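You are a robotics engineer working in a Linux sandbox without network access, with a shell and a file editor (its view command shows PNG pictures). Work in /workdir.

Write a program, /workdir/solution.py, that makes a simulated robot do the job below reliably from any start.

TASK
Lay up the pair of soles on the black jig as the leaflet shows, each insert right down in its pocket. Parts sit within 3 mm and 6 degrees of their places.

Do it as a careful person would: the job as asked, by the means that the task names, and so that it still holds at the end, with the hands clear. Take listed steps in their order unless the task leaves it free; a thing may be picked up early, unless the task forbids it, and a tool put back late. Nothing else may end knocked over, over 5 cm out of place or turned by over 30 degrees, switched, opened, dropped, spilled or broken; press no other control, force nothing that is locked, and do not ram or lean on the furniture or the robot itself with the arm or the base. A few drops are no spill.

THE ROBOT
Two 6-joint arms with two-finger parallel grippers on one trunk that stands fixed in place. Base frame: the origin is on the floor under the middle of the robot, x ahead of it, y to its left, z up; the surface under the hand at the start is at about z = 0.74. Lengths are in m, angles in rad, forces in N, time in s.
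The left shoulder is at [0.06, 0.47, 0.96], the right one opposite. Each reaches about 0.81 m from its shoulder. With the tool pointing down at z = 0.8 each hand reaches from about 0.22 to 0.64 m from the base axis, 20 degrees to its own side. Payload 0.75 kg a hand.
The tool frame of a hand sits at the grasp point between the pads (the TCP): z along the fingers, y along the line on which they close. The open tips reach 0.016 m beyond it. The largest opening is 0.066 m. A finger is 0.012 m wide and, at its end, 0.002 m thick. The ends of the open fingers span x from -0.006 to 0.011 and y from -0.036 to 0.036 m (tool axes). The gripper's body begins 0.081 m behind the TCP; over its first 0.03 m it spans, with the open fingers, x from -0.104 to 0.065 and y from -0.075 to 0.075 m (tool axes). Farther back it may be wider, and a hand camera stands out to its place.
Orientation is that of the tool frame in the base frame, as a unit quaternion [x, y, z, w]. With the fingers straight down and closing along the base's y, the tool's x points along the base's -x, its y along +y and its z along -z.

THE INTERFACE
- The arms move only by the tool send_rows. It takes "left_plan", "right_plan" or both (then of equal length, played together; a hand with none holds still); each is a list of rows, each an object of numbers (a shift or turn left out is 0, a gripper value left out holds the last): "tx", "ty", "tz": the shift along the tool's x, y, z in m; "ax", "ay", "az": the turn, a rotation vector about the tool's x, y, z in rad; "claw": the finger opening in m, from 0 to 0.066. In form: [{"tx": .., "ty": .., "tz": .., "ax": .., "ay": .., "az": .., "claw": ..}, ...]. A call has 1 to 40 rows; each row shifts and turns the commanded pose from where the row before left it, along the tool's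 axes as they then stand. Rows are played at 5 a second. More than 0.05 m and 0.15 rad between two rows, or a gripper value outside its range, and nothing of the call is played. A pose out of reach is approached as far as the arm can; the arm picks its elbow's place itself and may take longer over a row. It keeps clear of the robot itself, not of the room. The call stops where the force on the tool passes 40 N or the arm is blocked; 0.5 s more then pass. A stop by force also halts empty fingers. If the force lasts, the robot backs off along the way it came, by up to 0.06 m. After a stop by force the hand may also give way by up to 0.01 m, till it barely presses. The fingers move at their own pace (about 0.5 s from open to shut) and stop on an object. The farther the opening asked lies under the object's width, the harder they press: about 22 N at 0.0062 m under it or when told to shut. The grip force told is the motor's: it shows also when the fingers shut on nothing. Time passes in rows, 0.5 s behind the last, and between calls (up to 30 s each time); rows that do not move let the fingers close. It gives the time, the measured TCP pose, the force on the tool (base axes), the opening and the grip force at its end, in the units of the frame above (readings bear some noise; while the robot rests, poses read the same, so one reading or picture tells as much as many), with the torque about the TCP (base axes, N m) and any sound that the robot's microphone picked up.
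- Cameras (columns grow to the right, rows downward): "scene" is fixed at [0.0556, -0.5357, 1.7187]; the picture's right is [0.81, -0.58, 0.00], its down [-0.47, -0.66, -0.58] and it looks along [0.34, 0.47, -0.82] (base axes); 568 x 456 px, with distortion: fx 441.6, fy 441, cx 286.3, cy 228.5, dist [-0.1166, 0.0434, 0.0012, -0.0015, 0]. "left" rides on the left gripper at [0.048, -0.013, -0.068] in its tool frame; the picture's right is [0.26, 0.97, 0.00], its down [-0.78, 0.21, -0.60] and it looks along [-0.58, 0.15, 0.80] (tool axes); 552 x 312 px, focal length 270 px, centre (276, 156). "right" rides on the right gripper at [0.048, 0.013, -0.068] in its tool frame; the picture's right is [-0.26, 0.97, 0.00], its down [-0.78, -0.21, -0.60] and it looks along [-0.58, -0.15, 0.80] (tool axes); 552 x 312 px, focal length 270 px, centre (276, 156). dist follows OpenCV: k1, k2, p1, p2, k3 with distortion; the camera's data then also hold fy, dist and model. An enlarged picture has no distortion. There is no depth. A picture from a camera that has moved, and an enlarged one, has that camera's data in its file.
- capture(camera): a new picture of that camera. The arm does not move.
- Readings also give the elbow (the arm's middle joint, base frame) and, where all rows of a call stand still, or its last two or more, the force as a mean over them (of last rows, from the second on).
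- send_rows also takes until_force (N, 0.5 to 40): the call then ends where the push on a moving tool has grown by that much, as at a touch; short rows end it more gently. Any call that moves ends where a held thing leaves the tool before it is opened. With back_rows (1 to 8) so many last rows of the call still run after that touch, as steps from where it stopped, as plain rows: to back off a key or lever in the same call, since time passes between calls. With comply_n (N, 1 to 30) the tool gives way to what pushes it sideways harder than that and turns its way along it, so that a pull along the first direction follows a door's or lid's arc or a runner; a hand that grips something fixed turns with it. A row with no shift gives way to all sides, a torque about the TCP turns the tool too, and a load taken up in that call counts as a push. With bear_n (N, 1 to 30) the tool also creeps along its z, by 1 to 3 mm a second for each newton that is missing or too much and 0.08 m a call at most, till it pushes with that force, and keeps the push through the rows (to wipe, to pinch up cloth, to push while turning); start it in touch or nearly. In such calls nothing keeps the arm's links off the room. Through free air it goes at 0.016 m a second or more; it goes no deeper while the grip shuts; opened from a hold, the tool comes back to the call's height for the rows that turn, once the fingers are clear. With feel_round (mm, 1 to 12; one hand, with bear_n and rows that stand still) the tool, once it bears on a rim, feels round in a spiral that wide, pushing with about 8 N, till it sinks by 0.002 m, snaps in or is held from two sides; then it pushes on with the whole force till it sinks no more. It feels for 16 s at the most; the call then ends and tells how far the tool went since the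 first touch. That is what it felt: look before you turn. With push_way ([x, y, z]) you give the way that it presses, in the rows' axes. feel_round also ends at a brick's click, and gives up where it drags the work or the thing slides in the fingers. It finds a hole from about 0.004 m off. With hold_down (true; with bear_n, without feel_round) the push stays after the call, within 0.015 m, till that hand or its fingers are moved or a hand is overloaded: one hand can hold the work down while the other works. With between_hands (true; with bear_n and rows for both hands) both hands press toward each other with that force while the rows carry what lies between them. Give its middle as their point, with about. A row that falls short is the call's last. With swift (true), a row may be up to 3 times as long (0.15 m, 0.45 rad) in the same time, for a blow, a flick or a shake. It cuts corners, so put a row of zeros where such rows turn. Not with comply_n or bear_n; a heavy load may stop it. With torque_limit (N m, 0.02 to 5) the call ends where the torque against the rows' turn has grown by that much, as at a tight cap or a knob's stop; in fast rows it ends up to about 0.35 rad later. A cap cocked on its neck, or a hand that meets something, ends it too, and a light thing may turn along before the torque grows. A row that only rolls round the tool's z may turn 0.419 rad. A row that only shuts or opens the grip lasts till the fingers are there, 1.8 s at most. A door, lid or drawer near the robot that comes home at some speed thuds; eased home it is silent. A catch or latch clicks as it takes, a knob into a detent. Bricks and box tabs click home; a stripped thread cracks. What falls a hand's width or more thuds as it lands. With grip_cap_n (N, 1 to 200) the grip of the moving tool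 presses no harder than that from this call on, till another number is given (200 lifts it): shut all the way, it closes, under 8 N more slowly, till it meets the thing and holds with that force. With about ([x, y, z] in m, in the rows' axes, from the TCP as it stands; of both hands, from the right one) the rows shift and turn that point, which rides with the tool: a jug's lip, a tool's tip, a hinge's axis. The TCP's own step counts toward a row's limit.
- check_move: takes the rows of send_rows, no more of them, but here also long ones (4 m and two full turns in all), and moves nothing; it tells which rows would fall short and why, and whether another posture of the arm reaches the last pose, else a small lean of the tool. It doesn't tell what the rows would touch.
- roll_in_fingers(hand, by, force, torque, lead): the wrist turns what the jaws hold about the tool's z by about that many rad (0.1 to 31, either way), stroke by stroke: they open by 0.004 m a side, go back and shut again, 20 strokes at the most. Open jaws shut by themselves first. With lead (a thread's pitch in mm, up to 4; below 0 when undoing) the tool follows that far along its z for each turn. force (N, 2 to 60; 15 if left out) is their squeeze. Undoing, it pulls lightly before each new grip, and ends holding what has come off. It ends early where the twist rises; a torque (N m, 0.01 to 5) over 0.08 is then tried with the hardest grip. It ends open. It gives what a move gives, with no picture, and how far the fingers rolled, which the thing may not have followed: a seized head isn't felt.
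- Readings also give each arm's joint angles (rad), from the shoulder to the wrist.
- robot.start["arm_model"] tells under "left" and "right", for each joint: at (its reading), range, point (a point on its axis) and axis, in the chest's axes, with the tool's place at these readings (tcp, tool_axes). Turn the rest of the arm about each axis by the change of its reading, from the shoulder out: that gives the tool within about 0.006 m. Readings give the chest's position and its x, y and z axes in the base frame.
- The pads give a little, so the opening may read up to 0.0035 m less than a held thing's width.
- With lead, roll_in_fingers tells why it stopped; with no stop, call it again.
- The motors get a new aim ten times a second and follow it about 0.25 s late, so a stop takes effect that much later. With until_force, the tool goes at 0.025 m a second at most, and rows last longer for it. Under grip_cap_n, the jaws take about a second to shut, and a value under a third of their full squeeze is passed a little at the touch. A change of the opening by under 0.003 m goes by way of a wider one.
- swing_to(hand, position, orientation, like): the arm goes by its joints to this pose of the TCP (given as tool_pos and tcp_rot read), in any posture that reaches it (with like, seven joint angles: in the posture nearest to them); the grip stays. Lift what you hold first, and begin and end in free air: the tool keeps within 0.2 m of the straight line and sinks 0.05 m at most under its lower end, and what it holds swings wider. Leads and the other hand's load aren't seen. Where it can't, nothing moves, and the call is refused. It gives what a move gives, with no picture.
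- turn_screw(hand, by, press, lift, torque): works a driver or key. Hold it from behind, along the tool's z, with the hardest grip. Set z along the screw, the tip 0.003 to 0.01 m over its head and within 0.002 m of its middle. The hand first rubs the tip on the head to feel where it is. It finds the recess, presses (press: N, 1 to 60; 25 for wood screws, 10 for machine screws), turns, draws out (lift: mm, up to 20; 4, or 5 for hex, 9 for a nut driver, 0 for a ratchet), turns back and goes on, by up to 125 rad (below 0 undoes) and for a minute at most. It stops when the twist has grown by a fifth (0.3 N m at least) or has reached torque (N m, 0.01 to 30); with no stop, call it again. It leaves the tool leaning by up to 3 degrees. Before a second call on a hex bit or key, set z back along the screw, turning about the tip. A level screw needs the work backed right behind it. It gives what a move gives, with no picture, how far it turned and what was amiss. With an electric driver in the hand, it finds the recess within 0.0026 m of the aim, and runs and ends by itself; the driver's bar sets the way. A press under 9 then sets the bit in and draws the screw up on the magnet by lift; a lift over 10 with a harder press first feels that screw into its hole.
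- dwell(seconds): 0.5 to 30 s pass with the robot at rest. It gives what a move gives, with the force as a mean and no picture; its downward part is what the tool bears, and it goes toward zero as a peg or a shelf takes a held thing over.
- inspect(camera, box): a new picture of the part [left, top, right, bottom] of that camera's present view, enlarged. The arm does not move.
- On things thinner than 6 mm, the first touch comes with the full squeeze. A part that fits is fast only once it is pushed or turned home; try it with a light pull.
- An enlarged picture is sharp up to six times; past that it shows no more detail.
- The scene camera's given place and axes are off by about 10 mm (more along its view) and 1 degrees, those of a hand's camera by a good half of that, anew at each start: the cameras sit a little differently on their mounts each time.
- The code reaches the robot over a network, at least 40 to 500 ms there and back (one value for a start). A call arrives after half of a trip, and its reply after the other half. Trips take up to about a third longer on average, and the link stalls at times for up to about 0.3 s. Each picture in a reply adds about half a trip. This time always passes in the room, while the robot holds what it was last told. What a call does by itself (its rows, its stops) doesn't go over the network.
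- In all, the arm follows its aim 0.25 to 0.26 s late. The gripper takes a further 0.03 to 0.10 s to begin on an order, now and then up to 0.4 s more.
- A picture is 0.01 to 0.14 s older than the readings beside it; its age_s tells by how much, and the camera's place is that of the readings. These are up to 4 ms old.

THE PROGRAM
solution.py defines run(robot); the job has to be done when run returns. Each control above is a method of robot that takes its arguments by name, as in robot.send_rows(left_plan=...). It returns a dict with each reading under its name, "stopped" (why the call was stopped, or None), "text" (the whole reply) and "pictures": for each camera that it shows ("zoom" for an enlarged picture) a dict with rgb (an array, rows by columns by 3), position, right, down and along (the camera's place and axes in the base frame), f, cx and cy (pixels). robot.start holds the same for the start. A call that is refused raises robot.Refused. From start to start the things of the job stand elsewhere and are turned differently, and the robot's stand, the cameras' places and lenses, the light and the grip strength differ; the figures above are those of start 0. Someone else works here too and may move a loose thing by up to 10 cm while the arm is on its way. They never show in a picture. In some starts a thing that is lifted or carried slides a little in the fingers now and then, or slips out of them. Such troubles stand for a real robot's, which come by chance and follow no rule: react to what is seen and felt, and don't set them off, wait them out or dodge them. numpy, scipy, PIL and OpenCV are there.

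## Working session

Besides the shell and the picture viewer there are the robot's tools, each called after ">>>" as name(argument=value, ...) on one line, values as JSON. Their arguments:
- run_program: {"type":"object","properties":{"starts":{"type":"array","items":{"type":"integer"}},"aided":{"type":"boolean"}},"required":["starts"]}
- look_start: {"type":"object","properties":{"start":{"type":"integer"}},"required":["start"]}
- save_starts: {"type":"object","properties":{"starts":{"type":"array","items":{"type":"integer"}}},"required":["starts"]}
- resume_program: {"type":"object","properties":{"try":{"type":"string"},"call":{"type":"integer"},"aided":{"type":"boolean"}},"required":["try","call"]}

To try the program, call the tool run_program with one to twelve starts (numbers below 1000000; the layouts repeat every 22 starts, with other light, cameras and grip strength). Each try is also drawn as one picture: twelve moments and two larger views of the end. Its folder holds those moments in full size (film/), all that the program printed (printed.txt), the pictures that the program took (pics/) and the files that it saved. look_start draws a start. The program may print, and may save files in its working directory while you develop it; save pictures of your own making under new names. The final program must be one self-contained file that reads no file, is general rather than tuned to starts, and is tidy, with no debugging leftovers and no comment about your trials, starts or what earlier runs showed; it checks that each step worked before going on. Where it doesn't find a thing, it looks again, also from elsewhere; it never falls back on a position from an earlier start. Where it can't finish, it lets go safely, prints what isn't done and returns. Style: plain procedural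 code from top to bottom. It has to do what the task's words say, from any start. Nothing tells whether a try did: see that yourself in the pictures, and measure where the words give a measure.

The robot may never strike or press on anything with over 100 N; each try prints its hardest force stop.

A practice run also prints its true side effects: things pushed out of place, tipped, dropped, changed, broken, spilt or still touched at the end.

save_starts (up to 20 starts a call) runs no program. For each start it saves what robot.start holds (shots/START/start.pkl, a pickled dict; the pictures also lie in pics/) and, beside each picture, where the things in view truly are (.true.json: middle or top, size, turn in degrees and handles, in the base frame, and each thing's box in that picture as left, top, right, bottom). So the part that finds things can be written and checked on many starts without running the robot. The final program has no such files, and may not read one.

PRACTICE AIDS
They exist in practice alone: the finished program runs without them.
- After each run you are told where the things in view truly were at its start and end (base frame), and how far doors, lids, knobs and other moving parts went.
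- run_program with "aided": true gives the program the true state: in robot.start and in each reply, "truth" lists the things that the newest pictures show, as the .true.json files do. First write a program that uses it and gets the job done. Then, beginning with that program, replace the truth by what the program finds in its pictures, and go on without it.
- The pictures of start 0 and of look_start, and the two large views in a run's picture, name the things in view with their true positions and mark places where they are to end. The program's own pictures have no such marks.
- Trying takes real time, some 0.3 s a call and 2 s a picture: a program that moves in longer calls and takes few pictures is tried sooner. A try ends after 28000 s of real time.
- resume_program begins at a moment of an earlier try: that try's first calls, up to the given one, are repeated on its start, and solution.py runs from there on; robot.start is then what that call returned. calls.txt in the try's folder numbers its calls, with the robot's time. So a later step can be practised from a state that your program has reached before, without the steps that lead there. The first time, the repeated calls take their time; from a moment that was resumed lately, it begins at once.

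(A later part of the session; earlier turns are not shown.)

```bash
cd /workdir && sed -n 620,1160p final_solution.py
```

```text
    joints = joints[allowed(joints, 0.12) & downward & (tools[:, 2, 3] > TABLE + 0.085)]
    chosen = [arms[hand]["joints"]]
    for _ in range(count):
        apart = length((joints[:, None] - chosen) * (4, 3, 2, 2, 2, 0.7)).min(axis=1)
        chosen.append(joints[apart.argmax()])
    return sorted(chosen[1:], key=lambda each: each[5] * np.sign(-chosen[0][5]))


def park(hand):
    spot = arms[hand]["shoulder"] * (1, 0.8, 1) + (0.28, 0, 0.03)
    return travel(hand, pose(spot) @ pointing(0, 0.2, 1), claw=OPEN)


def survey(hand, shift=0.0):
    """Pictures of this hand's half of the bench from above."""
    side, pictures = np.sign(arms[hand]["shoulder"][1]), []
    for x, y, heading, lean in SURVEY:
        target = (x + shift, side * (y - shift) - 0.03, TABLE)
        if travel(hand, viewpoint(hand, target, 0.33, pointing(side * heading, lean, 1)), OPEN):
            pictures.append(photo(hand))
    return pictures


def calibrate(hand, overview, sightings):
    """Look at the jig from many postures and fit the arm's errors. Returns the pictures."""
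    close_ups = []
    for picture in overview[:-3:-1] + overview[2:3]:
        fit = sight_jig(picture, not any(each["hand"] == hand for each, _ in sightings))
        if fit:
            world.setdefault("jig", flat(fit["pose"], TABLE))
            sightings.append((picture, fit["matches"]))
            fit_calibration(sightings)
    if "jig" not in world:
        return close_ups
    for joints in jig_viewpoints(hand, 9):
        travel(hand, tool_pose(hand, joints))
        picture = photo(hand)
        fit = sight_jig(picture, False) or sight_jig(picture, True)
        if fit:
            close_ups.append(picture)
            sightings.append((picture, fit["matches"]))
            fit_calibration(sightings)
    return close_ups


# ---------------------------------------------------------------- where the parts are

CELL = 2 * MM
JIG_TOP = TABLE + JIG_SIZE[2]
# The robot's platform ends at FRONT and is so high; tall things stand behind BACK.
FRONT, PLATFORM, BACK = 0.2, 0.835, 0.68
WORK_AREA = (0.23, 0.74, -0.58, 0.52)
# An insert's colour against the table's, in logarithms: its least and greatest brightness, blue
# over red and green over grey, and by how much each may stray beyond that.
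TINTS = {"cushion": ((-1.3, 0.25, 0.25), (0.5, 0.6, 0.65), (0.2, 0.1, 0.1)),
         "shank": ((-1.4, 0.24, -0.045), (-0.1, 0.34, -0.015), (0.12, 0.022, 0.022)),
         "pad": ((-1.1, -1.75, 0.03), (0, -0.85, 0.14), (0.2, 0.2, 0.1))}


def kind_of(name):
    return name.split()[-1]


def looks_of(name):
    return [SHAPES[name]] + [SHANK_ON_DARK] * (name == "shank")


def tilt_of(matrix):
    return np.arccos(np.clip(matrix[..., 2, 2], -1, 1))


def leeway(name, shift, height, tilt, turn):
    """How far a part's pose may be from the expected one. Only so much of it can be seen."""
    if name not in INSERTS:
        return np.array((shift, shift, height, tilt / 2, tilt, turn, FIXED))
    return np.array((shift, shift, height, FIXED, tilt if name == "shank" else FIXED,
                     FIXED if name == "cushion" else turn, 0.5 * MM))


def locate(name, expected, spread, pictures, reaches=(20, 14, 10, 6, 4, 2.5, 2)):
    """The best fit of a part near an expected pose."""
    fits = [track(thing, expected, spread, pictures, reaches) for thing in looks_of(name)]
    return max(fits, key=lambda fit: fit["fit"])


def note_table_colour(hand, pictures):
    pixels = np.vstack([image[valid] for image, valid in
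                        (top_view(picture, BENCH, TABLE, 2 * CELL) for picture in pictures)])
    brightness = pixels.mean(axis=1)
    light = brightness > 0.7 * np.percentile(brightness, 80)
    arms[hand]["table"] = np.median(pixels[light], axis=0)


def shades(pictures, box, height):
    """The pictures merged on a level plane, as logarithms of colour over the table's colour."""
    layers = []
    for picture in pictures:
        image, valid = top_view(picture, box, height, CELL)
        shade = np.log((image + 1) / arms[picture["hand"]]["table"])
        layers.append(np.where(valid[..., None], np.float32(shade), np.float32(9)))
    layers = np.sort(layers, axis=0)
    count = np.sum(layers < 9, axis=0, keepdims=True)
    middle = [np.take_along_axis(layers, np.maximum(count - k, 0) // 2, axis=0)[0] for k in (0, 1)]
    return np.mean(middle, axis=0), count[0, ..., 0] > 0


def bell(*deviations):
    return np.exp(-0.5 * np.sum(np.hstack(deviations) ** 2))


def likeness(name, picture, colour):
    """How well a colour in a picture suits an insert, from 0 to 1."""
    shade = np.log((colour + 1) / arms[picture["hand"]]["table"])
    tint = np.array((shade.mean(), shade[2] - shade[0], shade[1] - shade.mean()))
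    least, greatest, spread = TINTS[name]
    return bell((tint - np.clip(tint, least, greatest)) / spread)


def coloured_like(name, place, pictures):
    """Whether a part's colour shows at a place. Only a shank's edges don't tell that."""
    points = np.c_[SHAPES[name]["outline"] * 0.6, SHAPES[name]["height"]]
    for picture in pictures if name == "shank" else ():
        pixels = project(picture, apply(inverse(camera_of(picture)) @ place, points))[None]
        colours = sample(picture["rgb"], pixels)[sample(clear_view(picture), pixels) > 0.5]
        if len(colours) and likeness(name, picture, np.median(colours, axis=0)) > 0.25:
            return True
    return name != "shank"


def patches(picture):
    """The outline and the colour of each small, evenly coloured patch of a picture."""
    if "patches" not in picture:
        picture["patches"], mask = [], clear_view(picture)
        smooth = cv2.GaussianBlur(np.log(np.float32(picture["rgb"]) + 20), (0, 0), 0.8)
        slope = np.sqrt(np.square(np.gradient(smooth, axis=(0, 1))).mean(axis=3).sum(axis=0))
        for level in (0.008, 0.012, 0.018, 0.027, 0.04, 0.06):
            _, labels, stats, _ = cv2.connectedComponentsWithStats(
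                np.uint8(slope < level) & mask, connectivity=4)
            for label in np.flatnonzero((stats[:, 4] > 100) & (stats[:, 4] < 30000)):
                x, y, wide, high, _ = stats[label]
                window = np.s_[y:y + high, x:x + wide]
                inside = labels[window] == label
                rims, _ = cv2.findContours(
                    np.uint8(inside), cv2.RETR_EXTERNAL, cv2.CHAIN_APPROX_NONE)
                picture["patches"].append((max(rims, key=len)[:, 0] + (x, y),
                                           np.median(picture["rgb"][window][inside], axis=0)))
    return picture["patches"]


def insert_candidates(name, picture, base):
    """(Score, pose) of the patches that have an insert's colour and, at this height, its size."""
    long, wide, radius, height = INSERTS[name]
    fullness = 1 - (4 - np.pi) * radius ** 2 / (long * wide)
    camera, found = camera_of(picture), []
    for rim, colour in patches(picture):
        score = likeness(name, picture, colour)
        rays = np.c_[rim - picture["middle"], np.full(len(rim), picture["focus"])]
        rays = rays @ camera[:3, :3].T / picture["focus"]
        if score < 0.05 or rays[:, 2].max() > -0.3:
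            continue
        points = camera[:2, 3] + rays[:, :2] / rays[:, 2:] * (base + height - camera[2, 3])
        points = np.float32(points / MM)
        middle, sides, angle = cv2.minAreaRect(points)
        angle += 90 * ((sides[0] < sides[1]) != (long < wide))
        short = np.sort((long, wide)) / MM - np.sort(sides)
        filled = cv2.contourArea(points) / (np.prod(sides) + 1) / fullness
        score *= bell((short - 4) / (4, 5), max(0.95 - filled, 0) / 0.12)
        if score > 0.05:
            found.append((score, pose((*np.multiply(middle, MM), base), (0, 0, np.radians(angle)))))
    return sorted(found, key=lambda each: -each[0])


def gap(first, second):
    """How far two places are apart, seen from above."""
    return length(first[:2, 3] - second[:2, 3])


def shows(picture, place):
    pixel = project(picture, apply(inverse(camera_of(picture)), place[None, None, :3, 3]))
    return sample(clear_view(picture), pixel).item() > 0.5


def search_insert(name, pictures, box, base):
    """(Score, pose) of the places in a box where the pictures agree on an insert at this height."""
    sightings, found = [insert_candidates(name, picture, base) for picture in pictures], []
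    spread = leeway(name, 0.005, 0.002, 0.2, 0.2)
    for _, guess in sorted(itertools.chain(*sightings), key=lambda each: -each[0]):
        inside = np.all((guess[:2, 3] > box[::2]) & (guess[:2, 3] < box[1::2]))
        if not inside or len(found) > 7 or any(gap(guess, place) < 0.008 for _, place in found):
            continue
        votes = []
        for picture, seen in zip(pictures, sightings):
            near = [each for each in seen if gap(guess, each[1]) < 0.008]
            if near:
                fit = locate(name, near[0][1], spread, [picture], (6, 4, 3, 2))
                votes.append(np.sqrt(near[0][0]) * fit["fit"])
            elif shows(picture, guess):
                votes.append(0)
        found.append((np.sqrt((max(votes) + 2 * sum(votes)) / (2 * len(votes) + 1.5)), guess))
    return found


def search_sole(name, pictures, box, base):
    """(Score, pose) of whatever looks like such a sole lying at this height in a box."""
    found = []
    for score, guess in candidates(SHAPES[name], pictures, box, base, 2 * CELL, 3):
        fits = [locate(name, guess, LYING, [picture], (6, 4, 3, 2)) for picture in pictures]
        shares = [fit["fit"] * min(1, fit["seen"] / 0.5) for fit in fits]
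        found.append((score * max(shares), fits[np.argmax(shares)]["pose"]))
    return found


def jig_box():
    x, y = world["jig"][:2, 3]
    return x - 0.17, x + 0.17, y - 0.16, y + 0.16


def on_jig(place, margin=0):
    return np.all(np.abs(between(world["jig"], place)[:2]) < JIG_SIZE[:2] / 2 + margin)


def cells(points):
    index = np.int32((points[..., :2] - BENCH[::2]) / CELL)
    return tuple(np.moveaxis(np.clip(index, 0, np.subtract(world["ground"].shape, 1)), -1, 0))


def lying_parts():
    return [part for part in world["parts"] if part["pose"] is not None]


def map_ground(pictures):
    """Note the heights of bench and jig, and of clutter: all that isn't bare table or a part."""
    shade, seen = shades(pictures, BENCH, TABLE)
    world["ground"] = ground = np.full(seen.shape, TABLE)
    parts = np.zeros(seen.shape, bool)
    for part in lying_parts():
        parts[cells(apply(part["pose"], SHAPES[part["name"]]["surface"]))] = True
    bare = seen & (np.ptp(shade, axis=2) < 0.13) & (shade.mean(axis=2) > -0.35)
    bare = ndimage.binary_opening(bare, np.ones((5, 5))) | ndimage.binary_dilation(parts, None, 6)
    bare = ndimage.binary_closing(bare, np.ones((5, 5)))
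    x = BENCH[0] + CELL * np.indices(seen.shape)[0]
    world["clutter"] = TABLE + ~bare * np.where(seen & (x > BACK), 0.2, 0.011)
    world["clutter"][cells(apply(world["jig"], SHAPES["jig"]["surface"]))] = TABLE
    ground[x < FRONT] = PLATFORM
    ground[cells(apply(world["jig"], SHAPES["jig"]["surface"]))] = JIG_TOP
    pin = rounded_outline(0, 0, 0, margin=5 * MM)
    for side in FEET.values():
        for middle in (RIGHT_PINS - (0, NEST_SPACING / 2)) * (1, side):
            points = np.c_[middle + np.vstack([pin, pin / 2, pin / 9]), np.zeros(3 * len(pin))]
            ground[cells(apply(world["jig"], points))] = JIG_TOP + PIN_HEIGHT


def relief(without):
    """The heights of the bench with all the parts but one."""
    heights = world["ground"].copy()
    for part in lying_parts():
        if part is not without:
            points = apply(part["pose"], SHAPES[part["name"]]["surface"])
            np.maximum.at(heights, cells(points), points[:, 2])
    return heights


def covers_point(part, point, margin=0):
    """Whether a point lies over or under a part."""
    local = apply(inverse(part["pose"]), np.array([point]))[0, :2] / MM
    outline = np.float32(SHAPES[part["name"]]["outline"] / MM)
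    return cv2.pointPolygonTest(outline, tuple(local), True) > -margin / MM


def soles_under(part, point):
    return [other for other in lying_parts() if other is not part
            and other["name"] not in INSERTS and covers_point(other, point)]


def floor_under(part, place):
    """The height of what a part in this place lies on."""
    tops = [other["pose"][2, 3] + np.median(SHAPES[other["name"]]["surface"][:, 2])
            for other in soles_under(part, place[:3, 3])]
    return max(tops + [JIG_TOP if on_jig(place) else TABLE])


def likeliest(part, pictures, box, least=0.3):
    """The best place for a part that these pictures show, other parts and false finds apart."""
    name, ranked = part["name"], [(least, None)]
    twins = [other for other in lying_parts()
             if other is not part and kind_of(other["name"]) == kind_of(name)]
    for level in (TABLE, JIG_TOP, JIG_TOP + 0.02):
        if name in INSERTS:
            found = search_insert(name, pictures, box, level)
        else:
            found = search_sole(name, pictures, box if level == TABLE else jig_box(), level)
        for score, place in found:
            if not any(covers_point(twin, place[:3, 3], 0.01) for twin in twins):
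                doubts = sum(gap(place, ghost) < 0.012 for ghost in part["ghosts"])
                afloat = abs(level - floor_under(part, place))
                ranked.append((score * 0.6 ** (doubts + afloat / 0.015), place))
    score, place = max(ranked, key=lambda each: each[0])
    return place


# ---------------------------------------------------------------- getting about

CRUISE = TABLE + 0.07
FINGERTIP = np.array((0.002, 0, 0.0155))
# Outer corners of the hand camera and of the gripper's body, in the tool frame.
HOUSING = MM * np.array([(x, y, z) for x, half, z in (
    (67, 30, -55), (30, 75, -81), (-30, 75, -81), (-70, 25, -90), (-100, 25, -94), (-110, 25, -115))
    for y in (-half, 0, half)])


def hand_points(width):
    corners = finger_corners(width)
    tips = [corners[:, 0] + share * (corners[:, 1] - corners[:, 0])
            for share in (0, 0.07, 0.15, 0.27, 0.45, 0.7, 1)]
    return np.vstack([np.reshape(tips, (-1, 3)), corners[:, 2:].reshape(-1, 3), HOUSING])


def body_points(hand):
    """Points of the hand and of what it holds."""
    points, load = hand_points(OPEN), arms[hand]["load"]
    if load is None:
        return points
    outline = SHAPES[load["name"]]["outline"][::4]
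    return np.vstack([points, apply(inverse(load["grip"]), np.c_[outline, np.zeros(len(outline))])])


def nearest_joints(hand, tool, near):
    """Allowed joints that come closest to a pose without a full turn of the wrist."""
    slack = np.array((0.08, 0.08, 0.3, 0.08, 0.08, 0.08))
    return np.clip(near + wrapped(joints_for(hand, tool) - near), LOWEST - slack, HIGHEST + slack)


def slopes(hand, joints):
    """How the tool shifts and turns with each joint."""
    frames = links(hand, joints)
    axes = np.stack([frames[i][..., :3, axis] for i, axis in enumerate((2, 1, 1, 0, 1, 0))], -1)
    levers = np.stack([(frames[-1] - frame)[..., :3, 3] for frame in frames[:-1]], -1)
    return np.cross(axes, levers, axis=-2), axes


def route(hand, start, goal):
    """Joint waypoints above all that lies about, clear of the leaflet, with a load kept level."""
    share = np.linspace(0, 1, 17)[:, None]
    path = straight = start + share * (goal - start)
    first, last = tool_pose(hand, np.array([start, goal]))
    places = first[:3, 3] + share * (last - first)[:3, 3]
    body, load = body_points(hand), arms[hand]["load"]
    back = np.maximum(np.maximum(apply(first, body)[:, 0].max() - 0.15 * share[:, 0], BACK),
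                      apply(last, body)[:, 0].max() - 0.15 * (1 - share[:, 0]))
    for turn in range(14):
        tools = tool_pose(hand, path)
        points = apply(tools, body)
        if turn > 2:
            floor = np.where(points[..., 0] < FRONT + 0.02, PLATFORM + 0.035, CRUISE)
            places[:, 2] += 0.7 * np.maximum(floor - points[..., 2], 0).max(axis=1)
            places[:, 0] -= 0.7 * np.maximum(points[..., 0].max(axis=1) - back, 0)
        shifts, turns = slopes(hand, path)
        rows, misses = [shifts / 0.01, np.tile(np.eye(6) / 0.4, (len(path), 1, 1))], [
            (places - tools[:, :3, 3]) / 0.01, (straight - path) / 0.4]
        if load:
            up = tools[:, :3, :3] @ load["grip"][2, :3]
            rows.append(turns[:, :2] / 0.15)
            misses.append(np.cross(up, (0, 0, 1))[:, :2] / 0.15)
        step = np.linalg.pinv(np.hstack(rows)) @ np.hstack(misses)[..., None]
        bend = path - straight + np.clip(0.7 * step[..., 0], -0.2, 0.2)
        bend[[0, -1]] = 0
        bend[:, 3:] = ndimage.gaussian_filter1d(bend[:, 3:], 0.8, axis=0, mode="nearest")
        path = np.clip(straight + bend, np.minimum(LOWEST, straight), np.maximum(HIGHEST, straight))
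    return [*path[1:-1], goal]


def column(hand, joints):
    """Joint waypoints from a posture straight up to the height for travel."""
    tool = tool_pose(hand, joints)
    rise = CRUISE - apply(tool, body_points(hand))[:, 2].min()
    return [nearest_joints(hand, raised(tool, height), joints)
            for height in np.linspace(0, max(rise, 0), 4)]


def travel(hand, tool, claw=None):
    """Go up, over and down to a pose. Tells whether the hand got there."""
    arm, goal = arms[hand], joints_for(hand, tool)
    if not allowed(goal, -0.08):
        return False
    up, down = column(hand, arm["aim"]), column(hand, goal)[::-1]
    legs = [(up, 0.5), (route(hand, up[-1], down[0]), 0.8 if arm["load"] else 1), (down, 0.4)]
    return move(hand, legs, claw=claw)


def glide(hand, shift, turn=(0, 0, 0), pace=0.2):
    """Shift and turn the tool's aim a little, in the bench's axes."""
    aim = tool_pose(hand, arms[hand]["aim"])
    aim = pose(aim[:3, 3] + shift, turn) @ pose(-aim[:3, 3]) @ aim
    return move(hand, [([nearest_joints(hand, aim, arms[hand]["aim"])], pace)])


def way_to(hand, tool):
    return tool[:3, 3] - tool_pose(hand)[:3, 3]


def on_slope(hand, tool, height):
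    """A pose on a slanting way down to another, along which every joint turns one way only.

    Friction then holds the joints back by the same amount all along."""
    joints = joints_for(hand, tool)
    out, side, up = spin(2, joints[0])[:3, :3].T
    rolls = [joints_for(hand, pose(5 * MM * way) @ tool)[3] - joints[3] for way in (up, side)]
    slant = 0.36 * np.sin(joints[2] / 2) * out + np.copysign(0.3, np.prod(rolls)) * side
    return pose(height * up + max(height - 5.5 * MM, 0) * slant) @ tool


def poise(hand, tool):
    """Go to the upper part of the slope down to a pose."""
    first, second = (nearest_joints(hand, on_slope(hand, tool, height), arms[hand]["aim"])
                     for height in (0.055, 0.026))
    return move(hand, [([first], 0.5), ([second], 0.2)])


def home_in(hand, tool):
    """Come down the slope to just over a pose, making up for the lag on the way."""
    turn = Rotation.from_matrix(tool[:3, :3] @ tool_pose(hand)[:3, :3].T).as_rotvec()
    for step, goal in enumerate(MM * np.array((14, 7, 2, 2, 2))):
        height = -way_to(hand, tool)[2]
        if step > 2 and height < 4.5 * MM:
            break
        goal = max(goal, height / 2 - 2 * MM)
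        if not glide(hand, way_to(hand, on_slope(hand, tool, goal)), turn * (step == 0)):
            return False
    return True


def rise(hand, height):
    """Lift the hand; the shoulder goes first, since friction holds it back the longest."""
    ahead = np.array((0, -0.012, 0, 0, 0, 0))
    path = [nearest_joints(hand, raised(tool_pose(hand), up), arms[hand]["joints"]) + ahead
            for up in (4 * MM, height / 2, height)]
    return move(hand, [(path[:1], 0.2), (path[1:], 0.4)])


# ---------------------------------------------------------------- choosing grips

LEANS = (-0.15, 0.1, 0.3, 0.42, 0.52, 0.61, 0.7)
# How high above a part's underside the fingertips take it.
TIP_HEIGHT = {"outsole": 4 * MM, "midsole": 10 * MM, "cushion": 5.5 * MM,
              "shank": 2.3 * MM, "pad": 4 * MM}


def grips_of(name):
    """All grips on a part: the hand, the tool's pose in the part's frame, the width, a cost,
    and a further cost of setting the part into its place with that grip."""
    kind = kind_of(name)
    if kind == "cushion":
        holds = [((0, 0), 0, 0, 0)]
    elif kind == "shank":
        holds = [((x * MM, 0), 0, abs(x) / 10, 0) for x in (0, -7, 7, -15, 15)]
        holds.append(((0, 0), np.pi / 2, 3, np.inf))
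    elif kind == "pad":
        holds = [((0, 0), np.radians(angle), cost, 8 * cost) for angle, cost in (
            (0, 0), (90, 0), (28, 0.6), (152, 0.6), (45, 1), (135, 1), (60, 1.2), (120, 1.2))]
    else:
        side = FEET[name.split()[0]]
        holds = [((-31.8 * MM, -7.8 * MM * side), turn - 0.037 * side, 0, 0) for turn in (0, np.pi)]
    grips = []
    for (middle, heading, cost, slack), lean, hand in itertools.product(holds, LEANS, HANDS):
        tool = pointing(heading, lean, True)
        tool[:3, 3] = (*middle, TIP_HEIGHT[kind] + 3.5 * MM * abs(lean)) - tool[:3, :3] @ FINGERTIP
        outline = (SHAPES[name]["outline"] - middle) @ spin(2, heading)[:2, :2]
        width = np.ptp(outline[np.abs(outline[:, 0]) < 5 * MM, 1])
        grips.append({"hand": hand, "tool": tool, "width": width, "hold": (hand, middle, heading),
                      "cost": cost + 2.5 * (lean - 0.42) ** 2 + 3 * max(lean - 0.55, 0),
                      "slack": slack})
    return grips


def opening(grip):
    return min(grip["width"] + 10 * MM, OPEN)


def alike(name, places):
    """All the poses in which a part looks as it does in these."""
    turns = SHAPES[name]["turns"]
    return places[..., None, :, :] @ spin(2, np.arange(turns) * 2 * np.pi / turns)


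def grip_costs(grip, places, heights):
    """How awkward a grip is on a part in these poses; infinite where it can't be had."""
    hand, tools = grip["hand"], places.reshape(-1, 4, 4) @ grip["tool"]
    joints = joints_for(hand, np.array([tools, raised(tools, 0.07)]), exact=False)
    room = np.minimum(joints - LOWEST, HIGHEST - joints).min(axis=0)
    costs = np.sum(np.maximum(1 - room / (0.1, 0.1, 0.3, 0.2, 0.3, 0.15), 0) ** 2, axis=1) * 3
    costs[room.min(axis=1) < 0] = np.inf
    if heights is not None:
        possible = np.isfinite(costs)
        points = apply(tools[possible], hand_points(opening(grip)))
        margins = np.where(np.arange(points.shape[1]) < 56, 0.5 * MM, 6 * MM)
        overlap = (heights[cells(points)] + margins - points[..., 2]).max(axis=1, initial=0)
        costs[possible] += np.minimum(overlap, 0.012) / MM * 1.5
    return costs.reshape(places.shape[:-2])


def free_spots(name, heights, jig_too):
    """Poses in which a part can be laid down clear of everything."""
    thing, small = SHAPES[name], name in INSERTS
    yaws = np.arange(0, 2 * np.pi / thing["turns"] - 0.01, np.pi / 12)
    outline = thing["outline"][::2]
    margin = 18 * MM if small else 7 * MM
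    grown = outline + margin * normals(outline)
    grown = np.c_[grown, np.zeros(len(grown))]
    points = np.vstack([grown * share for share in (1, 0.8, 0.6, 0.4, 0.15)])
    spots = []
    for level, box, step in [(TABLE, (0.29, 0.63, -0.5, 0.45), 0.02 if small else 0.03)] + [
            (JIG_TOP, jig_box(), 0.02 if small else 0.01)] * jig_too:
        bearing = np.abs(heights - level) < MM
        clear = ndimage.binary_erosion(heights < level + MM, iterations=2)
        for x, y in itertools.product(np.arange(*box[:2], step), np.arange(*box[2:], step)):
            if bearing[cells(np.array((x, y)))]:
                places = pose((x, y, level)) @ spin(2, yaws)
                under = cells(apply(places, points))
                borne = bearing[under].mean(axis=1) > 0.85
                spots.extend(places[borne & clear[under].all(axis=1)])
    return np.reshape(spots, (-1, 4, 4))


def plan(part, target, set_aside=False):
    """The next carry toward a target: grip, where it takes the part and where it leaves it.

    Where no grip serves at both ends, the part is laid down on the way and taken anew."""
    name, grips = part["name"], grips_of(part["name"])
    heights = np.maximum(relief(part), world["clutter"])
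    wider = ndimage.maximum_filter(heights, 3)
    starts, ends = alike(name, part["pose"]), alike(name, target)
    taking = np.array([grip_costs(grip, starts, wider) for grip in grips])
    for failed, start in part["failed"]:
        same = [(grip["hold"] == failed["hold"]) * (1 + np.allclose(grip["tool"], failed["tool"]))
                for grip in grips]
        taking += np.outer(same, length(between(start, starts)[:, 3:]) < 0.5)
    leaving = np.array([grip_costs(grip, ends, None) + grip["cost"] for grip in grips])
    leaving += [[grip["slack"]] for grip in grips]
    to_go = leaving.min(axis=1)
    totals = taking.min(axis=1) + to_go + (np.inf if set_aside else 0)
    best = totals.argmin()
```

```bash
cd /workdir && sed -n 1160,1725p final_solution.py
```

```text
    best = totals.argmin()
    end = ends[leaving[best].argmin()], True
    if totals[best] > 4:
        places = free_spots(name, heights, jig_too=not set_aside)
        spots = alike(name, places)
        at_spots = np.array([grip_costs(grip, spots, wider) + grip["cost"] / 2 for grip in grips])
        there = at_spots.min(axis=2)
        detour = 4 + 3 * (length(places[:, :2, 3] - part["pose"][:2, 3])
                          + length(places[:, :2, 3] - target[:2, 3]))
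        for _ in range(2):
            onward = (there + to_go[:, None]).min(axis=0)
            by_spot = there + np.minimum(onward, 20 if set_aside else np.inf) + detour
            to_go = np.minimum(to_go, by_spot.min(axis=1, initial=np.inf))
        by_spot += taking.min(axis=1)[:, None]
        if by_spot.min(initial=np.inf) < totals[best]:
            best, spot = np.unravel_index(by_spot.argmin(), by_spot.shape)
            totals[best], end = by_spot.min(), (spots[spot, at_spots[best, spot].argmin()], False)
    if np.isfinite(totals[best]):
        return grips[best], starts[taking[best].argmin()], *end


# ---------------------------------------------------------------- looking at parts

def look_at(name, expected, pictures):
    """Where a part lies, seen from close by, or None."""
    spread = leeway(name, 0.02, 0.008, 0.15, 0.3)
    fits = [locate(name, expected, spread, pictures)]
    for picture in pictures if name in INSERTS else ():
        near = [nearest_alike(name, place, expected)
                for _, place in insert_candidates(name, picture, expected[2, 3])
                if gap(place, expected) < 0.03]
        fits += [locate(name, place, spread, pictures, (10, 6, 4, 2.5, 2)) for place in near[:1]]
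    fits = [fit for fit in fits if fit["fit"] > 0.55 and fit["seen"] > 0.25 * len(pictures)
            and coloured_like(name, fit["pose"], pictures)]
    return max(fits, key=lambda fit: fit["fit"])["pose"] if fits else None


def use(hand):
    """Get the other hand out of the way."""
    if world.get("busy", hand) != hand:
        park(world["busy"])
    world["busy"] = hand


def views_of(point, hand, distance, spread):
    """Pictures of a place from either side of it."""
    use(hand)
    pictures, way = [], point[:2] - arms[hand]["shoulder"][:2]
    turns = np.array([pointing(np.arctan2(way[1], way[0]) + turn, lean, True)
                      for turn in (0, -0.3, 0.3) for lean in (0.45, 0.55, 0.3, 0.7, 0.1)])
    for side in (-spread, spread):
        tools = pose((*(side * way[::-1] * (-1, 1) / length(way)), 0)) @ viewpoint(
            hand, point, distance, turns)
        tools = tools[allowed(joints_for(hand, tools), 0.05)]
        if len(tools) and travel(hand, tools[0], OPEN):
            pictures.append(photo(hand))
    return pictures


def nearer_hand(point):
    return HANDS[int(point[1] < 0)]


def find(part):
    """Look for a part round where it was last, and then all over the bench."""
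    if part["last seen"] is not None:
        x, y = np.clip(part["last seen"][:2], (0.3, -0.5), (0.64, 0.45))
        pictures = views_of(np.array((x, y, TABLE)), nearer_hand((x, y)), 0.3, 0.05)
        if pictures:
            box = max(x - 0.16, WORK_AREA[0]), x + 0.16, y - 0.2, y + 0.2
            part["pose"] = likeliest(part, pictures, box)
    for shift, least in ((0.03, 0.25), (-0.03, 0.15)):
        if part["pose"] is None:
            pictures = []
            for hand in HANDS:
                use(hand)
                pictures += survey(hand, shift)
            part["pose"] = likeliest(part, pictures, WORK_AREA, least)
    return part["pose"] is not None


def lose(part, point):
    part.update({"pose": None, "last seen": point, "failed": []})


# ---------------------------------------------------------------- taking and laying parts

# How far over its seat a part's underside first meets the pins or the rim of its recess.
ENTRY = {"outsole": 10 * MM, "midsole": 13 * MM, "cushion": 11.2 * MM,
         "shank": 6.4 * MM, "pad": 8.6 * MM}
# How high the pins' foot or the rim lies over the seat where the fingers come down.
LEDGE = {"outsole": 0, "midsole": 10.6 * MM, "cushion": 10.6 * MM,
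         "shank": 5.2 * MM, "pad": 7.9 * MM}
SETTLED = np.array((0.001, 0.001, FIXED, FIXED, FIXED, 0.005, FIXED))
PROUD = 1.4 * MM
# The cost of a grip beyond which the fingers would come down on something else.
HEMMED_IN = 13
DOWN = np.array((0, 0, -1))


def aside(hand, tool, distance, height):
    """A pose higher up and shifted across the fingers, toward the hand's shoulder."""
    across = tool[:2, 1] / length(tool[:2, 1])
    side = np.sign(across @ (arms[hand]["shoulder"] - tool[:3, 3])[:2])
    return pose((*(distance * side * across), height)) @ tool


def tips_height(tool, width):
    return apply(tool, finger_corners(width)[:, 0])[..., 2].min()


def holds(hand):
    return abs(arms[hand]["width"] - arms[hand]["load"]["width"] + 1.5 * MM) < 5 * MM


def held_pose(hand, joints=None):
    return tool_pose(hand, joints) @ inverse(arms[hand]["load"]["grip"])


def let_go(hand, height=0.03):
    """Open the fingers a little and draw the hand up."""
    send(hand, [{"claw": min(arms[hand]["width"] + 7 * MM, OPEN)}, {"tx": 0.0}])
    arms[hand]["load"] = None
    rise(hand, height)


def dropped(part, hand):
    """Whether the part has left the fingers; it is then lost."""
    if holds(hand):
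        return False
    lose(part, held_pose(hand)[:3, 3])
    let_go(hand)
    return True


def lower(hand, tool, entry):
    """Come down to a pose, the last part of the way straight."""
    if home_in(hand, raised(tool, entry)):
        for _ in range(3):
            if way_to(hand, tool)[2] < -0.8 * MM:
                glide(hand, DOWN * -way_to(hand, tool)[2])


def take(part, grip, place):
    """Look at a part, grip it and lift it. Tells whether the hand holds it."""
    name, hand, arm = part["name"], grip["hand"], arms[grip["hand"]]
    use(hand)
    part["failed"].append((grip, place))
    if not travel(hand, aside(hand, place @ grip["tool"], 0.04, 0.085), OPEN):
        return False
    pictures = [photo(hand)]
    seen = look_at(name, place, pictures)
    if seen is not None:
        entry = SHAPES[name]["height"].mean() - TIP_HEIGHT[kind_of(name)] + 1 * MM
        poise(hand, raised(pose((*(seen - place)[:2, 3], 0)) @ place @ grip["tool"], entry))
        pictures.append(photo(hand))
        seen = look_at(name, seen, pictures)
    if seen is None:
        part["ghosts"].append(place)
        lose(part, place[:3, 3])
        return False
    part["pose"] = seen = flat(seen, seen[2, 3]) if tilt_of(seen) < 0.06 else seen
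    moved = between(place, seen)
    if length(moved[:3]) > 0.012 or length(moved[3:]) > 0.15:
        part["failed"].pop()
        return False

    tool, heights = seen @ grip["tool"], relief(part)
    if grip_costs(grip, seen, heights) > HEMMED_IN:
        return False
    tips = apply(tool, finger_corners(opening(grip))[:, 0]).reshape(-1, 3)
    tool = raised(tool, np.clip(np.max(heights[cells(tips)] - tips[:, 2]), 0, entry - 2 * MM))
    send(hand, [{"claw": float(opening(grip))}])
    lower(hand, tool, entry)
    miss = way_to(hand, tool)
    if length(miss[:2]) > 5 * MM or miss[2] < -2 * MM:
        rise(hand, 0.04)
        return False
    send(hand, [{"claw": 0.0}, {"tx": 0.0}])
    arm["load"] = {"name": name, "grip": inverse(seen) @ tool_pose(hand), "width": grip["width"]}
    if holds(hand):
        rise(hand, 0.03)
    if not holds(hand):
        let_go(hand)
        return False
    part["failed"] = []
    return True


def weigh_grip(hand):
    """Take a picture and measure in it how the part sits in the fingers."""
    picture, load = photo(hand), arms[hand]["load"]
    expected = held_pose(hand)
    fit = locate(load["name"], expected, leeway(load["name"], 0.005, 0.001, 0.06, 0.1), [picture])
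    if fit["fit"] > 0.5:
        load["grip"] = inverse(fit["pose"]) @ tool_pose(hand)
    return dict(picture, covers=[(SHAPES[load["name"]], held_pose(hand))])


def lay_down(part, hand, spot):
    """Carry the part to a free spot and leave it there. Tells whether it got there."""
    load = arms[hand]["load"]
    travel(hand, raised(spot, 0.045) @ load["grip"])
    if dropped(part, hand):
        return False
    weigh_grip(hand)
    if poise(hand, raised(spot, 2 * MM) @ load["grip"]):
        home_in(hand, raised(spot, 2 * MM) @ load["grip"])
    for _ in range(2):
        height = held_pose(hand)[2, 3] - spot[2, 3]
        if height > 1 * MM and holds(hand):
            glide(hand, DOWN * (min(height, 6 * MM) + 1 * MM))
    if dropped(part, hand):
        return False
    part["pose"] = flat(held_pose(hand), spot[2, 3])
    let_go(hand)
    return True


def base_of(name, foot):
    """What a part is laid on."""
    below = {"outsole": "jig", "midsole": "outsole"}.get(kind_of(name), "midsole")
    return world["board"] if below == "jig" else world["laid"][below, foot]


def seat_of(name, foot):
    """Where a part belongs."""
    side = FEET[foot]
    if name in INSERTS:
        offset = POCKETS[name] * (1, side, 1)
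    elif kind_of(name) == "midsole":
        offset = (0, 0, OUTSOLE_FLOOR)
    else:
        offset = (0, -side * NEST_SPACING / 2, JIG_SIZE[2])
    return base_of(name, foot)["pose"] @ pose(offset)


def sight_base(name, foot, pictures):
    """Measure where the thing under a part's seat is. Tells whether to go on relying on it."""
    base = base_of(name, foot)
    thing = SHAPES[base["name"]]
    if name in INSERTS:
        thing = midsole_shape(foot, [kind for kind in POCKETS if (kind, foot) not in world["laid"]])
    fit = track(thing, base["pose"], SETTLED, pictures, (8, 5, 3, 2))
    if fit["fit"] > 0.65:
        base["pose"] = fit["pose"]
    elif fit["seen"] > 0.1 and base["checks left"] > 0:
        base["astray"] = True
    return not base["astray"]


def nearest_alike(name, place, near):
    """Of the poses in which a part looks as it does in this one, the nearest to another."""
    if name == "cushion":
        return place @ spin(2, yaw_of(inverse(place) @ near))
    options = alike(name, place)
    return options[length(between(near, options)[:, 3:]).argmin()]


def insert(part, hand, foot, seat):
    """Carry the part over its seat, line it up by sight, lower it in and let go.

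    Tells whether it was let go there. If the seat is not as it should be, the part goes back."""
    name, kind, load = part["name"], kind_of(part["name"]), arms[hand]["load"]
    travel(hand, aside(hand, seat @ load["grip"], 0.04 if name in INSERTS else 0.08, 0.07))
    if dropped(part, hand):
        return False
    pictures = [weigh_grip(hand)]
    for tolerance in MM * np.array((0.7, 0.8, 0.9, 1.1, 1.4, np.inf)):
        poise(hand, raised(seat, ENTRY[kind]) @ load["grip"])
        if dropped(part, hand):
            return False
        pictures = [pictures[0], weigh_grip(hand)]
        if not sight_base(name, foot, pictures):
            lay_down(part, hand, part["pose"])
            return False
        seat = nearest_alike(name, seat_of(name, foot), seat)
        home_in(hand, raised(seat, ENTRY[kind]) @ load["grip"])
        if length(between(seat, held_pose(hand))[:2]) < tolerance:
            break
        rise(hand, 0.02)
    depth = max(LEDGE[kind] - tips_height(load["grip"], arms[hand]["width"]), 0)
    if holds(hand):
        glide(hand, DOWN * (held_pose(hand)[2, 3] - seat[2, 3] - depth + 1.5 * MM), pace=0.1)
    if dropped(part, hand):
        return False
    part["pose"] = nearest_alike(name, seat_of(name, foot), seat)
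    let_go(hand)
    return True


# ---------------------------------------------------------------- seating parts

def pressing_point(name, foot):
    """Where on a part's top the fingertips press it down."""
    if name in INSERTS:
        return np.array((0, 0, INSERTS[name][3]))
    if kind_of(name) == "outsole":
        return np.array((-0.032, -0.008 * FEET[foot], OUTSOLE_FLOOR))
    return np.array((-0.032, 0.008 * FEET[foot], midsole_top(-0.032)))


def fingertips_at(tool, point):
    """A tool pose, shifted so that the lowest edge of the shut fingertips is at a point."""
    tips = apply(tool, finger_corners(0)[:, 0]).reshape(-1, 3)
    return pose(point - tips[tips[:, 2] < tips[:, 2].min() + 1.5 * MM].mean(axis=0)) @ tool


def reach_for(point, way=None):
    """An easy hand and tool pose for a point, if possible with the fingers closing along a way."""
    places, grips = alike("cushion", pose(point)), grips_of("cushion")
    costs = np.array([grip_costs(grip, places, None) + grip["cost"]
                      + 2 * (grip["hand"] != world["busy"]) for grip in grips])
    rolls = [joints_for(grip["hand"], places @ grip["tool"], exact=False)[:, 5]
             - arms[grip["hand"]]["joints"][5] for grip in grips]
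    costs += 0.1 * np.abs(rolls)
    if way is not None:
        costs += 15 * (1 - np.abs(places[:, :3, 1] @ way))
    best, heading = np.unravel_index(costs.argmin(), costs.shape)
    use(grips[best]["hand"])
    return grips[best]["hand"], fingertips_at(places[heading] @ grips[best]["tool"], point)


def press(hand, tool):
    """Press down with the shut fingertips. Tells how high over this pose they came to rest."""
    travel(hand, on_slope(hand, tool, 0.055), claw=0)
    poise(hand, tool)
    for height in (0.014, 0.007):
        glide(hand, way_to(hand, on_slope(hand, tool, height)))
    glide(hand, way_to(hand, raised(tool, -0.005)), pace=0.1)
    if way_to(hand, tool)[2] < -0.8 * MM:
        glide(hand, DOWN * 0.004, pace=0.1)
    height = -way_to(hand, tool)[2]
    rise(hand, 0.03)
    return height


def nudge(point, way):
    """Push along a way, just past a point, with one finger: by closing the hand a little."""
    hand, tool = reach_for(point + 0.022 * way, way)
    closing = tool[:3, 1] * np.sign(tool[:3, 1] @ way)
    tool = fingertips_at(tool, point + 0.0225 * closing)
    travel(hand, on_slope(hand, tool, 0.06), claw=OPEN)
    poise(hand, raised(tool, 6 * MM))
    lower(hand, tool, 6 * MM)
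    send(hand, [{"claw": width} for width in (0.06, 0.054, 0.048, 0.044, 0.04, 0.04, 0.04)])
    let_go(hand)


def overhang(name, foot, pictures):
    """How far an insert stands out over each point of its pocket's rim; not a number if unseen."""
    rim, layers = pocket_rim(name, foot, SHAPES[name]["colour"][0], hole=False), []
    outward = np.cross(rim["along"], (0, 0, 1))
    for picture in pictures:
        sight_base(name, foot, [picture])
        in_camera = inverse(camera_of(picture)) @ base_of(name, foot)["pose"]
        points, pixels, across, _, found = match_edges(
            rim, in_camera, picture, clear_view(picture), 16)
        here, beyond = (project(picture, apply(in_camera, points + k * outward)) for k in (0, MM))
        out, per_mm = (np.sum((each - here) * across, axis=1) for each in (pixels, beyond))
        layers.append(np.ma.masked_array(MM * out / per_mm, ~found))
    return np.ma.mean(np.ma.stack(layers), axis=0).filled(np.nan)


def press_and_look(name, foot):
    """Press on a part in its place. Returns how proud it felt, and two pictures of it."""
    hand, tool = reach_for(apply(seat_of(name, foot), pressing_point(name, foot)[None])[0])
    proud, pictures = press(hand, tool), []
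    for side in (0.03, -0.03):
        goal = aside(hand, tool, side, 0.05 if name in INSERTS else 0.11)
        move(hand, [([nearest_joints(hand, goal, arms[hand]["aim"])], 0.6)], claw=OPEN)
        pictures.append(photo(hand))
    return proud, pictures


def seat_sole(part, foot):
    """Press a sole home. Tells whether it lies flat in its place."""
    name = part["name"]
    _, pictures = press_and_look(name, foot)
    seat, rim = seat_of(name, foot), np.c_[SHAPES[name]["outline"], SHAPES[name]["height"]]
    part["pose"] = look_at(name, seat, pictures)
    if part["pose"] is None:
        lose(part, seat[:3, 3])
        return False
    off = apply(part["pose"], rim) - apply(seat, rim)
    if length(off[:, :2]).max() > 6 * MM or off[:, 2].max() > 4 * MM:
        return False
    part["pose"] = track(SHAPES[name], seat, 2 * SETTLED, pictures, (8, 5, 3, 2))["pose"]
    return True


def seat_insert(part, foot):
    """Press an insert home; where it rides on the rim, push it off that.

    Tells whether it is right down in its pocket."""
    name = part["name"]
    rim = pocket_rim(name, foot, BRIGHT, hole=False)
    for attempt in range(7):
        proud, pictures = press_and_look(name, foot)
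        out = overhang(name, foot, pictures)
        near = np.mean(np.isfinite(out)) > 0.6
        out = ndimage.median_filter(np.nan_to_num(out, nan=-MM), 5, mode="wrap")
        empty = proud < -2 * PROUD or not coloured_like(name, seat_of(name, foot), pictures)
        if base_of(name, foot)["astray"] or empty or not near or out.max() > 7 * MM:
            break
        if proud < PROUD * (1 + attempt / 8) and out.max() < 1 * MM:
            return True
        base, worst = base_of(name, foot)["pose"], out.argmax()
        nudge(apply(base, rim["top"])[worst] - DOWN * INSERTS[name][3] / 2,
              base[:3, :3] @ np.cross((0, 0, 1), rim["along"][worst]))
    part["pose"] = look_at(name, part["pose"], pictures)
    if part["pose"] is None:
        lose(part, seat_of(name, foot)[:3, 3])
    return False


# ---------------------------------------------------------------- the job

KINDS = ("outsole", "midsole", "cushion", "shank", "pad")
ATTEMPTS = 25


def get_ready():
    """Calibrate the arms and find the parts. Tells whether the jig was found."""
    overview, close_ups, sightings = [], [], []
    for hand in HANDS:
        park(hand)
    for hand in HANDS:
        use(hand)
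        for shift in (0, 0.03, -0.03):
            pictures = survey(hand, shift)
            jig_pictures = calibrate(hand, pictures, sightings)
            if len(jig_pictures) > 5:
                break
        else:
            print("The jig was not found.")
            return False
        sight_fingertips(hand, pictures)
        note_table_colour(hand, pictures)
        overview, close_ups = overview + pictures, close_ups + jig_pictures
    world["board"] = {"name": "jig", "pose": world["jig"], "astray": False, "checks left": 0}
    world["parts"] = [{"name": name, "pose": None, "last seen": None, "failed": [], "ghosts": [],
                       "astray": False, "checks left": 2}
                      for name in list(SHAPES)[1:] + list(INSERTS)]
    for part in world["parts"]:
        part["pose"] = likeliest(part, overview + close_ups * (part["name"] == "shank"), WORK_AREA)
    for part in world["parts"]:
        if part["pose"] is None:
            find(part)
    map_ground(overview)
    return True


def carry(part, foot):
    """Move a part one step toward its place on a foot, or with no foot out of the way.

    Tells whether it was let go in its place."""
    side = np.sign(part["pose"][1, 3] - world["jig"][1, 3])
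    target = seat_of(part["name"], foot) if foot else world["jig"] @ pose((0, 0.05 * side, 0.03))
    step = plan(part, target, set_aside=not foot)
    if step is None:
        part["ghosts"].append(part["pose"])
        lose(part, part["pose"][:3, 3])
        return False
    grip, start, end, last = step
    if not take(part, grip, start):
        return False
    if last:
        return insert(part, grip["hand"], foot, end)
    lay_down(part, grip["hand"], end)
    return False


def set_aside(part):
    """See to it that a part lies neither on the jig nor on a sole. Tells whether that worked."""
    for _ in range(ATTEMPTS):
        if part["pose"] is None and not find(part):
            return False
        if not on_jig(part["pose"], 0.01) and not (
                part["name"] in INSERTS and soles_under(part, part["pose"][:3, 3])):
            return True
        carry(part, None)
    return False


def lies_at(part, seat):
    if part["pose"] is None:
        return False
    off = between(nearest_alike(part["name"], seat, part["pose"]), part["pose"])
    return length(off[:2]) < 2 * MM and abs(off[5]) < 0.05


def lay(part, foot, placed=False):
    """Bring a part into its place on one foot and seat it there. Tells whether that worked."""
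    base, seat = base_of(part["name"], foot), seat_insert if part["name"] in INSERTS else seat_sole
    for _ in range(ATTEMPTS):
        if base["astray"]:
            base.update({"astray": False, "checks left": base["checks left"] - 1})
            if not lay(base, foot, placed=True):
                return False
        elif placed:
            if seat(part, foot):
                return True
            placed = base["astray"] and part["pose"] is not None
        elif part["pose"] is not None or find(part):
            placed = carry(part, foot) or lies_at(part, seat_of(part["name"], foot))
        else:
            return False
    return False


def lay_up():
    """Clear the jig and lay the parts in the leaflet's order. Tells whether all went in."""
    if not all(set_aside(part) for part in lying_parts()[::-1]):
        return False
    for kind, (foot, side) in itertools.product(KINDS, FEET.items()):
        free = [part for part in world["parts"] if part["name"] in (kind, f"{foot} {kind}")
                and not any(part is other for other in world["laid"].values())]
        part = min(free, key=lambda each: 1 if each["pose"] is None else side * each["pose"][1, 3])
        if not lay(part, foot):
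            return False
        world["laid"][kind, foot] = part
    return True


def look_over():
    """Look at the finished soles once more, and seat again any insert that has left its pocket."""
    for foot in FEET:
        pictures = views_of(world["laid"]["midsole", foot]["pose"][:3, 3], foot, 0.2, 0.03)
        for kind in INSERTS:
            seat = seat_of(kind, foot)
            seen = look_at(kind, seat, pictures) if pictures else seat
            if seen is None or gap(seen, seat) > 3 * MM:
                part = world["laid"].pop((kind, foot))
                if lay(part, foot, placed=True):
                    world["laid"][kind, foot] = part


def withdraw():
    """Set down whatever is still held, and take both hands clear of the work."""
    for hand in HANDS:
        if arms[hand]["load"]:
            height = held_pose(hand)[2, 3] - relief(None)[cells(held_pose(hand)[:3, 3])]
            glide(hand, DOWN * height)
            let_go(hand)
        park(hand)


def run(robot):
    world.clear()
    world.update(robot=robot, laid={})
    set_up_arms(robot.start)
    try:
        if get_ready() and lay_up():
            look_over()
    except robot.Refused as refusal:
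        print(f"A call was refused: {refusal}")
    finally:
        withdraw()
    for kind, foot in itertools.product(KINDS, FEET):
        if (kind, foot) not in world["laid"]:
            print(f"Not done: the {foot} {kind} is not in its place.")
```

```bash
cd /workdir && cat ed.py && cat src/x5.py && cat src/dev_log.py && grep -n "score, place = max(ranked" -A4 src/e_world.py && grep -n "note(\|checkpoint(" src/[a-h]_*.py | grep -v dev_ | cut -c1-170
```

```text
def edit(path, *pairs):
    s=open(path).read()
    for a,b in pairs:
        assert s.count(a)==1,(path,a,s.count(a))
        s=s.replace(a,b)
    open(path,'w').write(s)
def cut(path,a,b=None):
    s=open(path).read();i=s.index(a);return s[i:s.index(b,i) if b else None]


_run = run
def run(robot):
    try:
        _run(Spy(robot))
    finally:
        dump()
import pickle as _pickle, time as _time
np.set_printoptions(precision=4, suppress=True, linewidth=200)
LOG = []
TRUTH = {}
_notes = open("notes.txt", "w")
def note(*a):
    print(round(world.get("time", 0), 1), *a, file=_notes, flush=True)
class Spy:
    def __init__(self, robot):
        self.robot, self.start, self.Refused, self.n = robot, robot.start, robot.Refused, 0
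    def __getattr__(self, name):
        def call(**kw):
            r = getattr(self.robot, name)(**kw)
            self.n += 1
            if "time_s" in r: world["time"] = r["time_s"]; world["reply"] = r
            if "truth" in r: world["truth"] = r["truth"]
            if r.get("stopped") or "short" in r["text"]: note("CALL", self.n, name, r["stopped"], r["text"][:200].replace("\n", " "))
            return r
        return call
_photo = photo
def photo(hand):
    p = _photo(hand)
    p.update(n=world["robot"].n, tag=world.get("tag"), truth=world.get("truth"), load=arms[hand]["load"] and dict(arms[hand]["load"]), parts=[dict(q) for q in world.get("parts", [])])
    LOG.append(p)
    return p
def dump(name="log.pkl"):
    _pickle.dump((LOG, arms, {k: v for k, v in world.items() if k != "robot"}), open(name, "wb"))


def checkpoint(label):
    note("CHECKPOINT", world["robot"].n, label)
    _pickle.dump((arms, {k: v for k, v in world.items() if k != "robot"}), open(f"state{world['robot'].n}.pkl", "wb"))
def truth_of(part):
    names = {"cushion": "heel cushion", "shank": "arch shank", "pad": "forefoot pad"}
    name = names.get(part["name"]) or part["name"].replace(" ", "-foot ")
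    T = [t for t in world.get("truth") or [] if t["name"] == name]
    if not T: return None
    t = min(T, key=lambda t: length(np.subtract(t["centre"][:2], part["pose"][:2, 3])))
    return {k: t.get(k) for k in ("centre", "yaw", "tilt", "foot_top_z")}


252:    score, place = max(ranked, key=lambda each: each[0])
253-    note("likeliest", name, sorted([round(float(r[0]), 2) for r in ranked])[::-1][:4], place is not None and place[:3, 3])
254-    return place
255-
256-
src/d_calib.py:34:    note("rms", len(sightings), 0.5 * np.sqrt(np.sum(fit.fun[60:] ** 2) / (40 * len(sightings)))) if len(sightings) in (12, 24) else 0
src/d_calib.py:56:    note("fingertips", hand, fit["fit"], between(expected, fit["pose"]) * 1000)
src/d_calib.py:120:    note("calibrated", hand, len(close_ups))
src/e_world.py:253:    note("likeliest", name, sorted([round(float(r[0]), 2) for r in ranked])[::-1][:4], place is not None and place[:3, 3])
src/f_plan.py:84:        note("not allowed", hand, goal)
src/f_plan.py:259:    note("plan", name, grips[best]["hand"], f"cost {totals[best]:.1f} take {taking[best].min():.1f} lean {np.arccos(-grips[best]['tool'][2, 2]):.2f}", e
src/g_handle.py:12:    note("  look", name, len(pictures), [(round(fit["fit"], 2), round(fit["seen"], 2), coloured_like(name, fit["pose"], pictures)) for fit in fits])
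src/g_handle.py:112:    note("  DROPPED", arms[hand]["width"])
src/g_handle.py:146:    note("    seen", between(place, seen) * 1000, f"z {seen[2,3]:.4f}")
src/g_handle.py:150:        note("  moved", moved * 1000)
src/g_handle.py:156:        note("  hemmed in", grip_costs(grip, seen, heights))
src/g_handle.py:164:        note("  blocked", miss * 1000)
src/g_handle.py:169:    note("  gripped", -miss * 1000, -way_to(hand, tool) * 1000, f"width {arm['width']*1000:.1f} of {grip['width']*1000:.1f}")
src/g_handle.py:173:        note("  NOT HELD", arm["width"])
src/g_handle.py:185:    note("  held", f"fit {fit['fit']:.2f} seen {fit['seen']:.2f}", between(expected, fit["pose"]) * 1000)
src/g_handle.py:207:    note("  laid", between(spot, held_pose(hand)) * 1000)
src/g_handle.py:238:    note("  seat", f"fit {fit['fit']:.2f} seen {fit['seen']:.2f}", between(base["pose"], fit["pose"]) * 1000)
src/g_handle.py:274:        note("  over", between(seat, held_pose(hand)) * 1000)
src/g_handle.py:281:        note("  in", between(seat, held_pose(hand)) * 1000, f"depth {depth*1000:.1f}")
src/g_handle.py:330:    note("  pressed", -way_to(hand, tool) * 1000, world["reply"][hand + "_ft_force"])
src/g_handle.py:344:    note("  nudge", hand, way, closing, -way_to(hand, tool) * 1000)
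src/g_handle.py:346:    note("  nudged", arms[hand]["width"], -way_to(hand, tool) * 1000)
src/g_handle.py:387:    note("  CHECK", name, f"side {length(off[:, :2]).max()*1000:.1f} up {off[:, 2].max()*1000:.1f} mean {off[:, 2].mean()*1000:.1f} proud {_*1000:.1f}
src/g_handle.py:405:        note("  CHECK", name, foot, f"near {near} out {out.max()*1000:.1f} at {SHAPES[name]['outline'][out.argmax()]*1000} mean {out.mean()*1000:.1f} 
src/h_run.py:37:    checkpoint("ready")
src/h_run.py:104:        checkpoint(foot + " " + kind)
src/h_run.py:122:            note("  over", kind, foot, seen is not None and between(seat, seen) * 1000)
```

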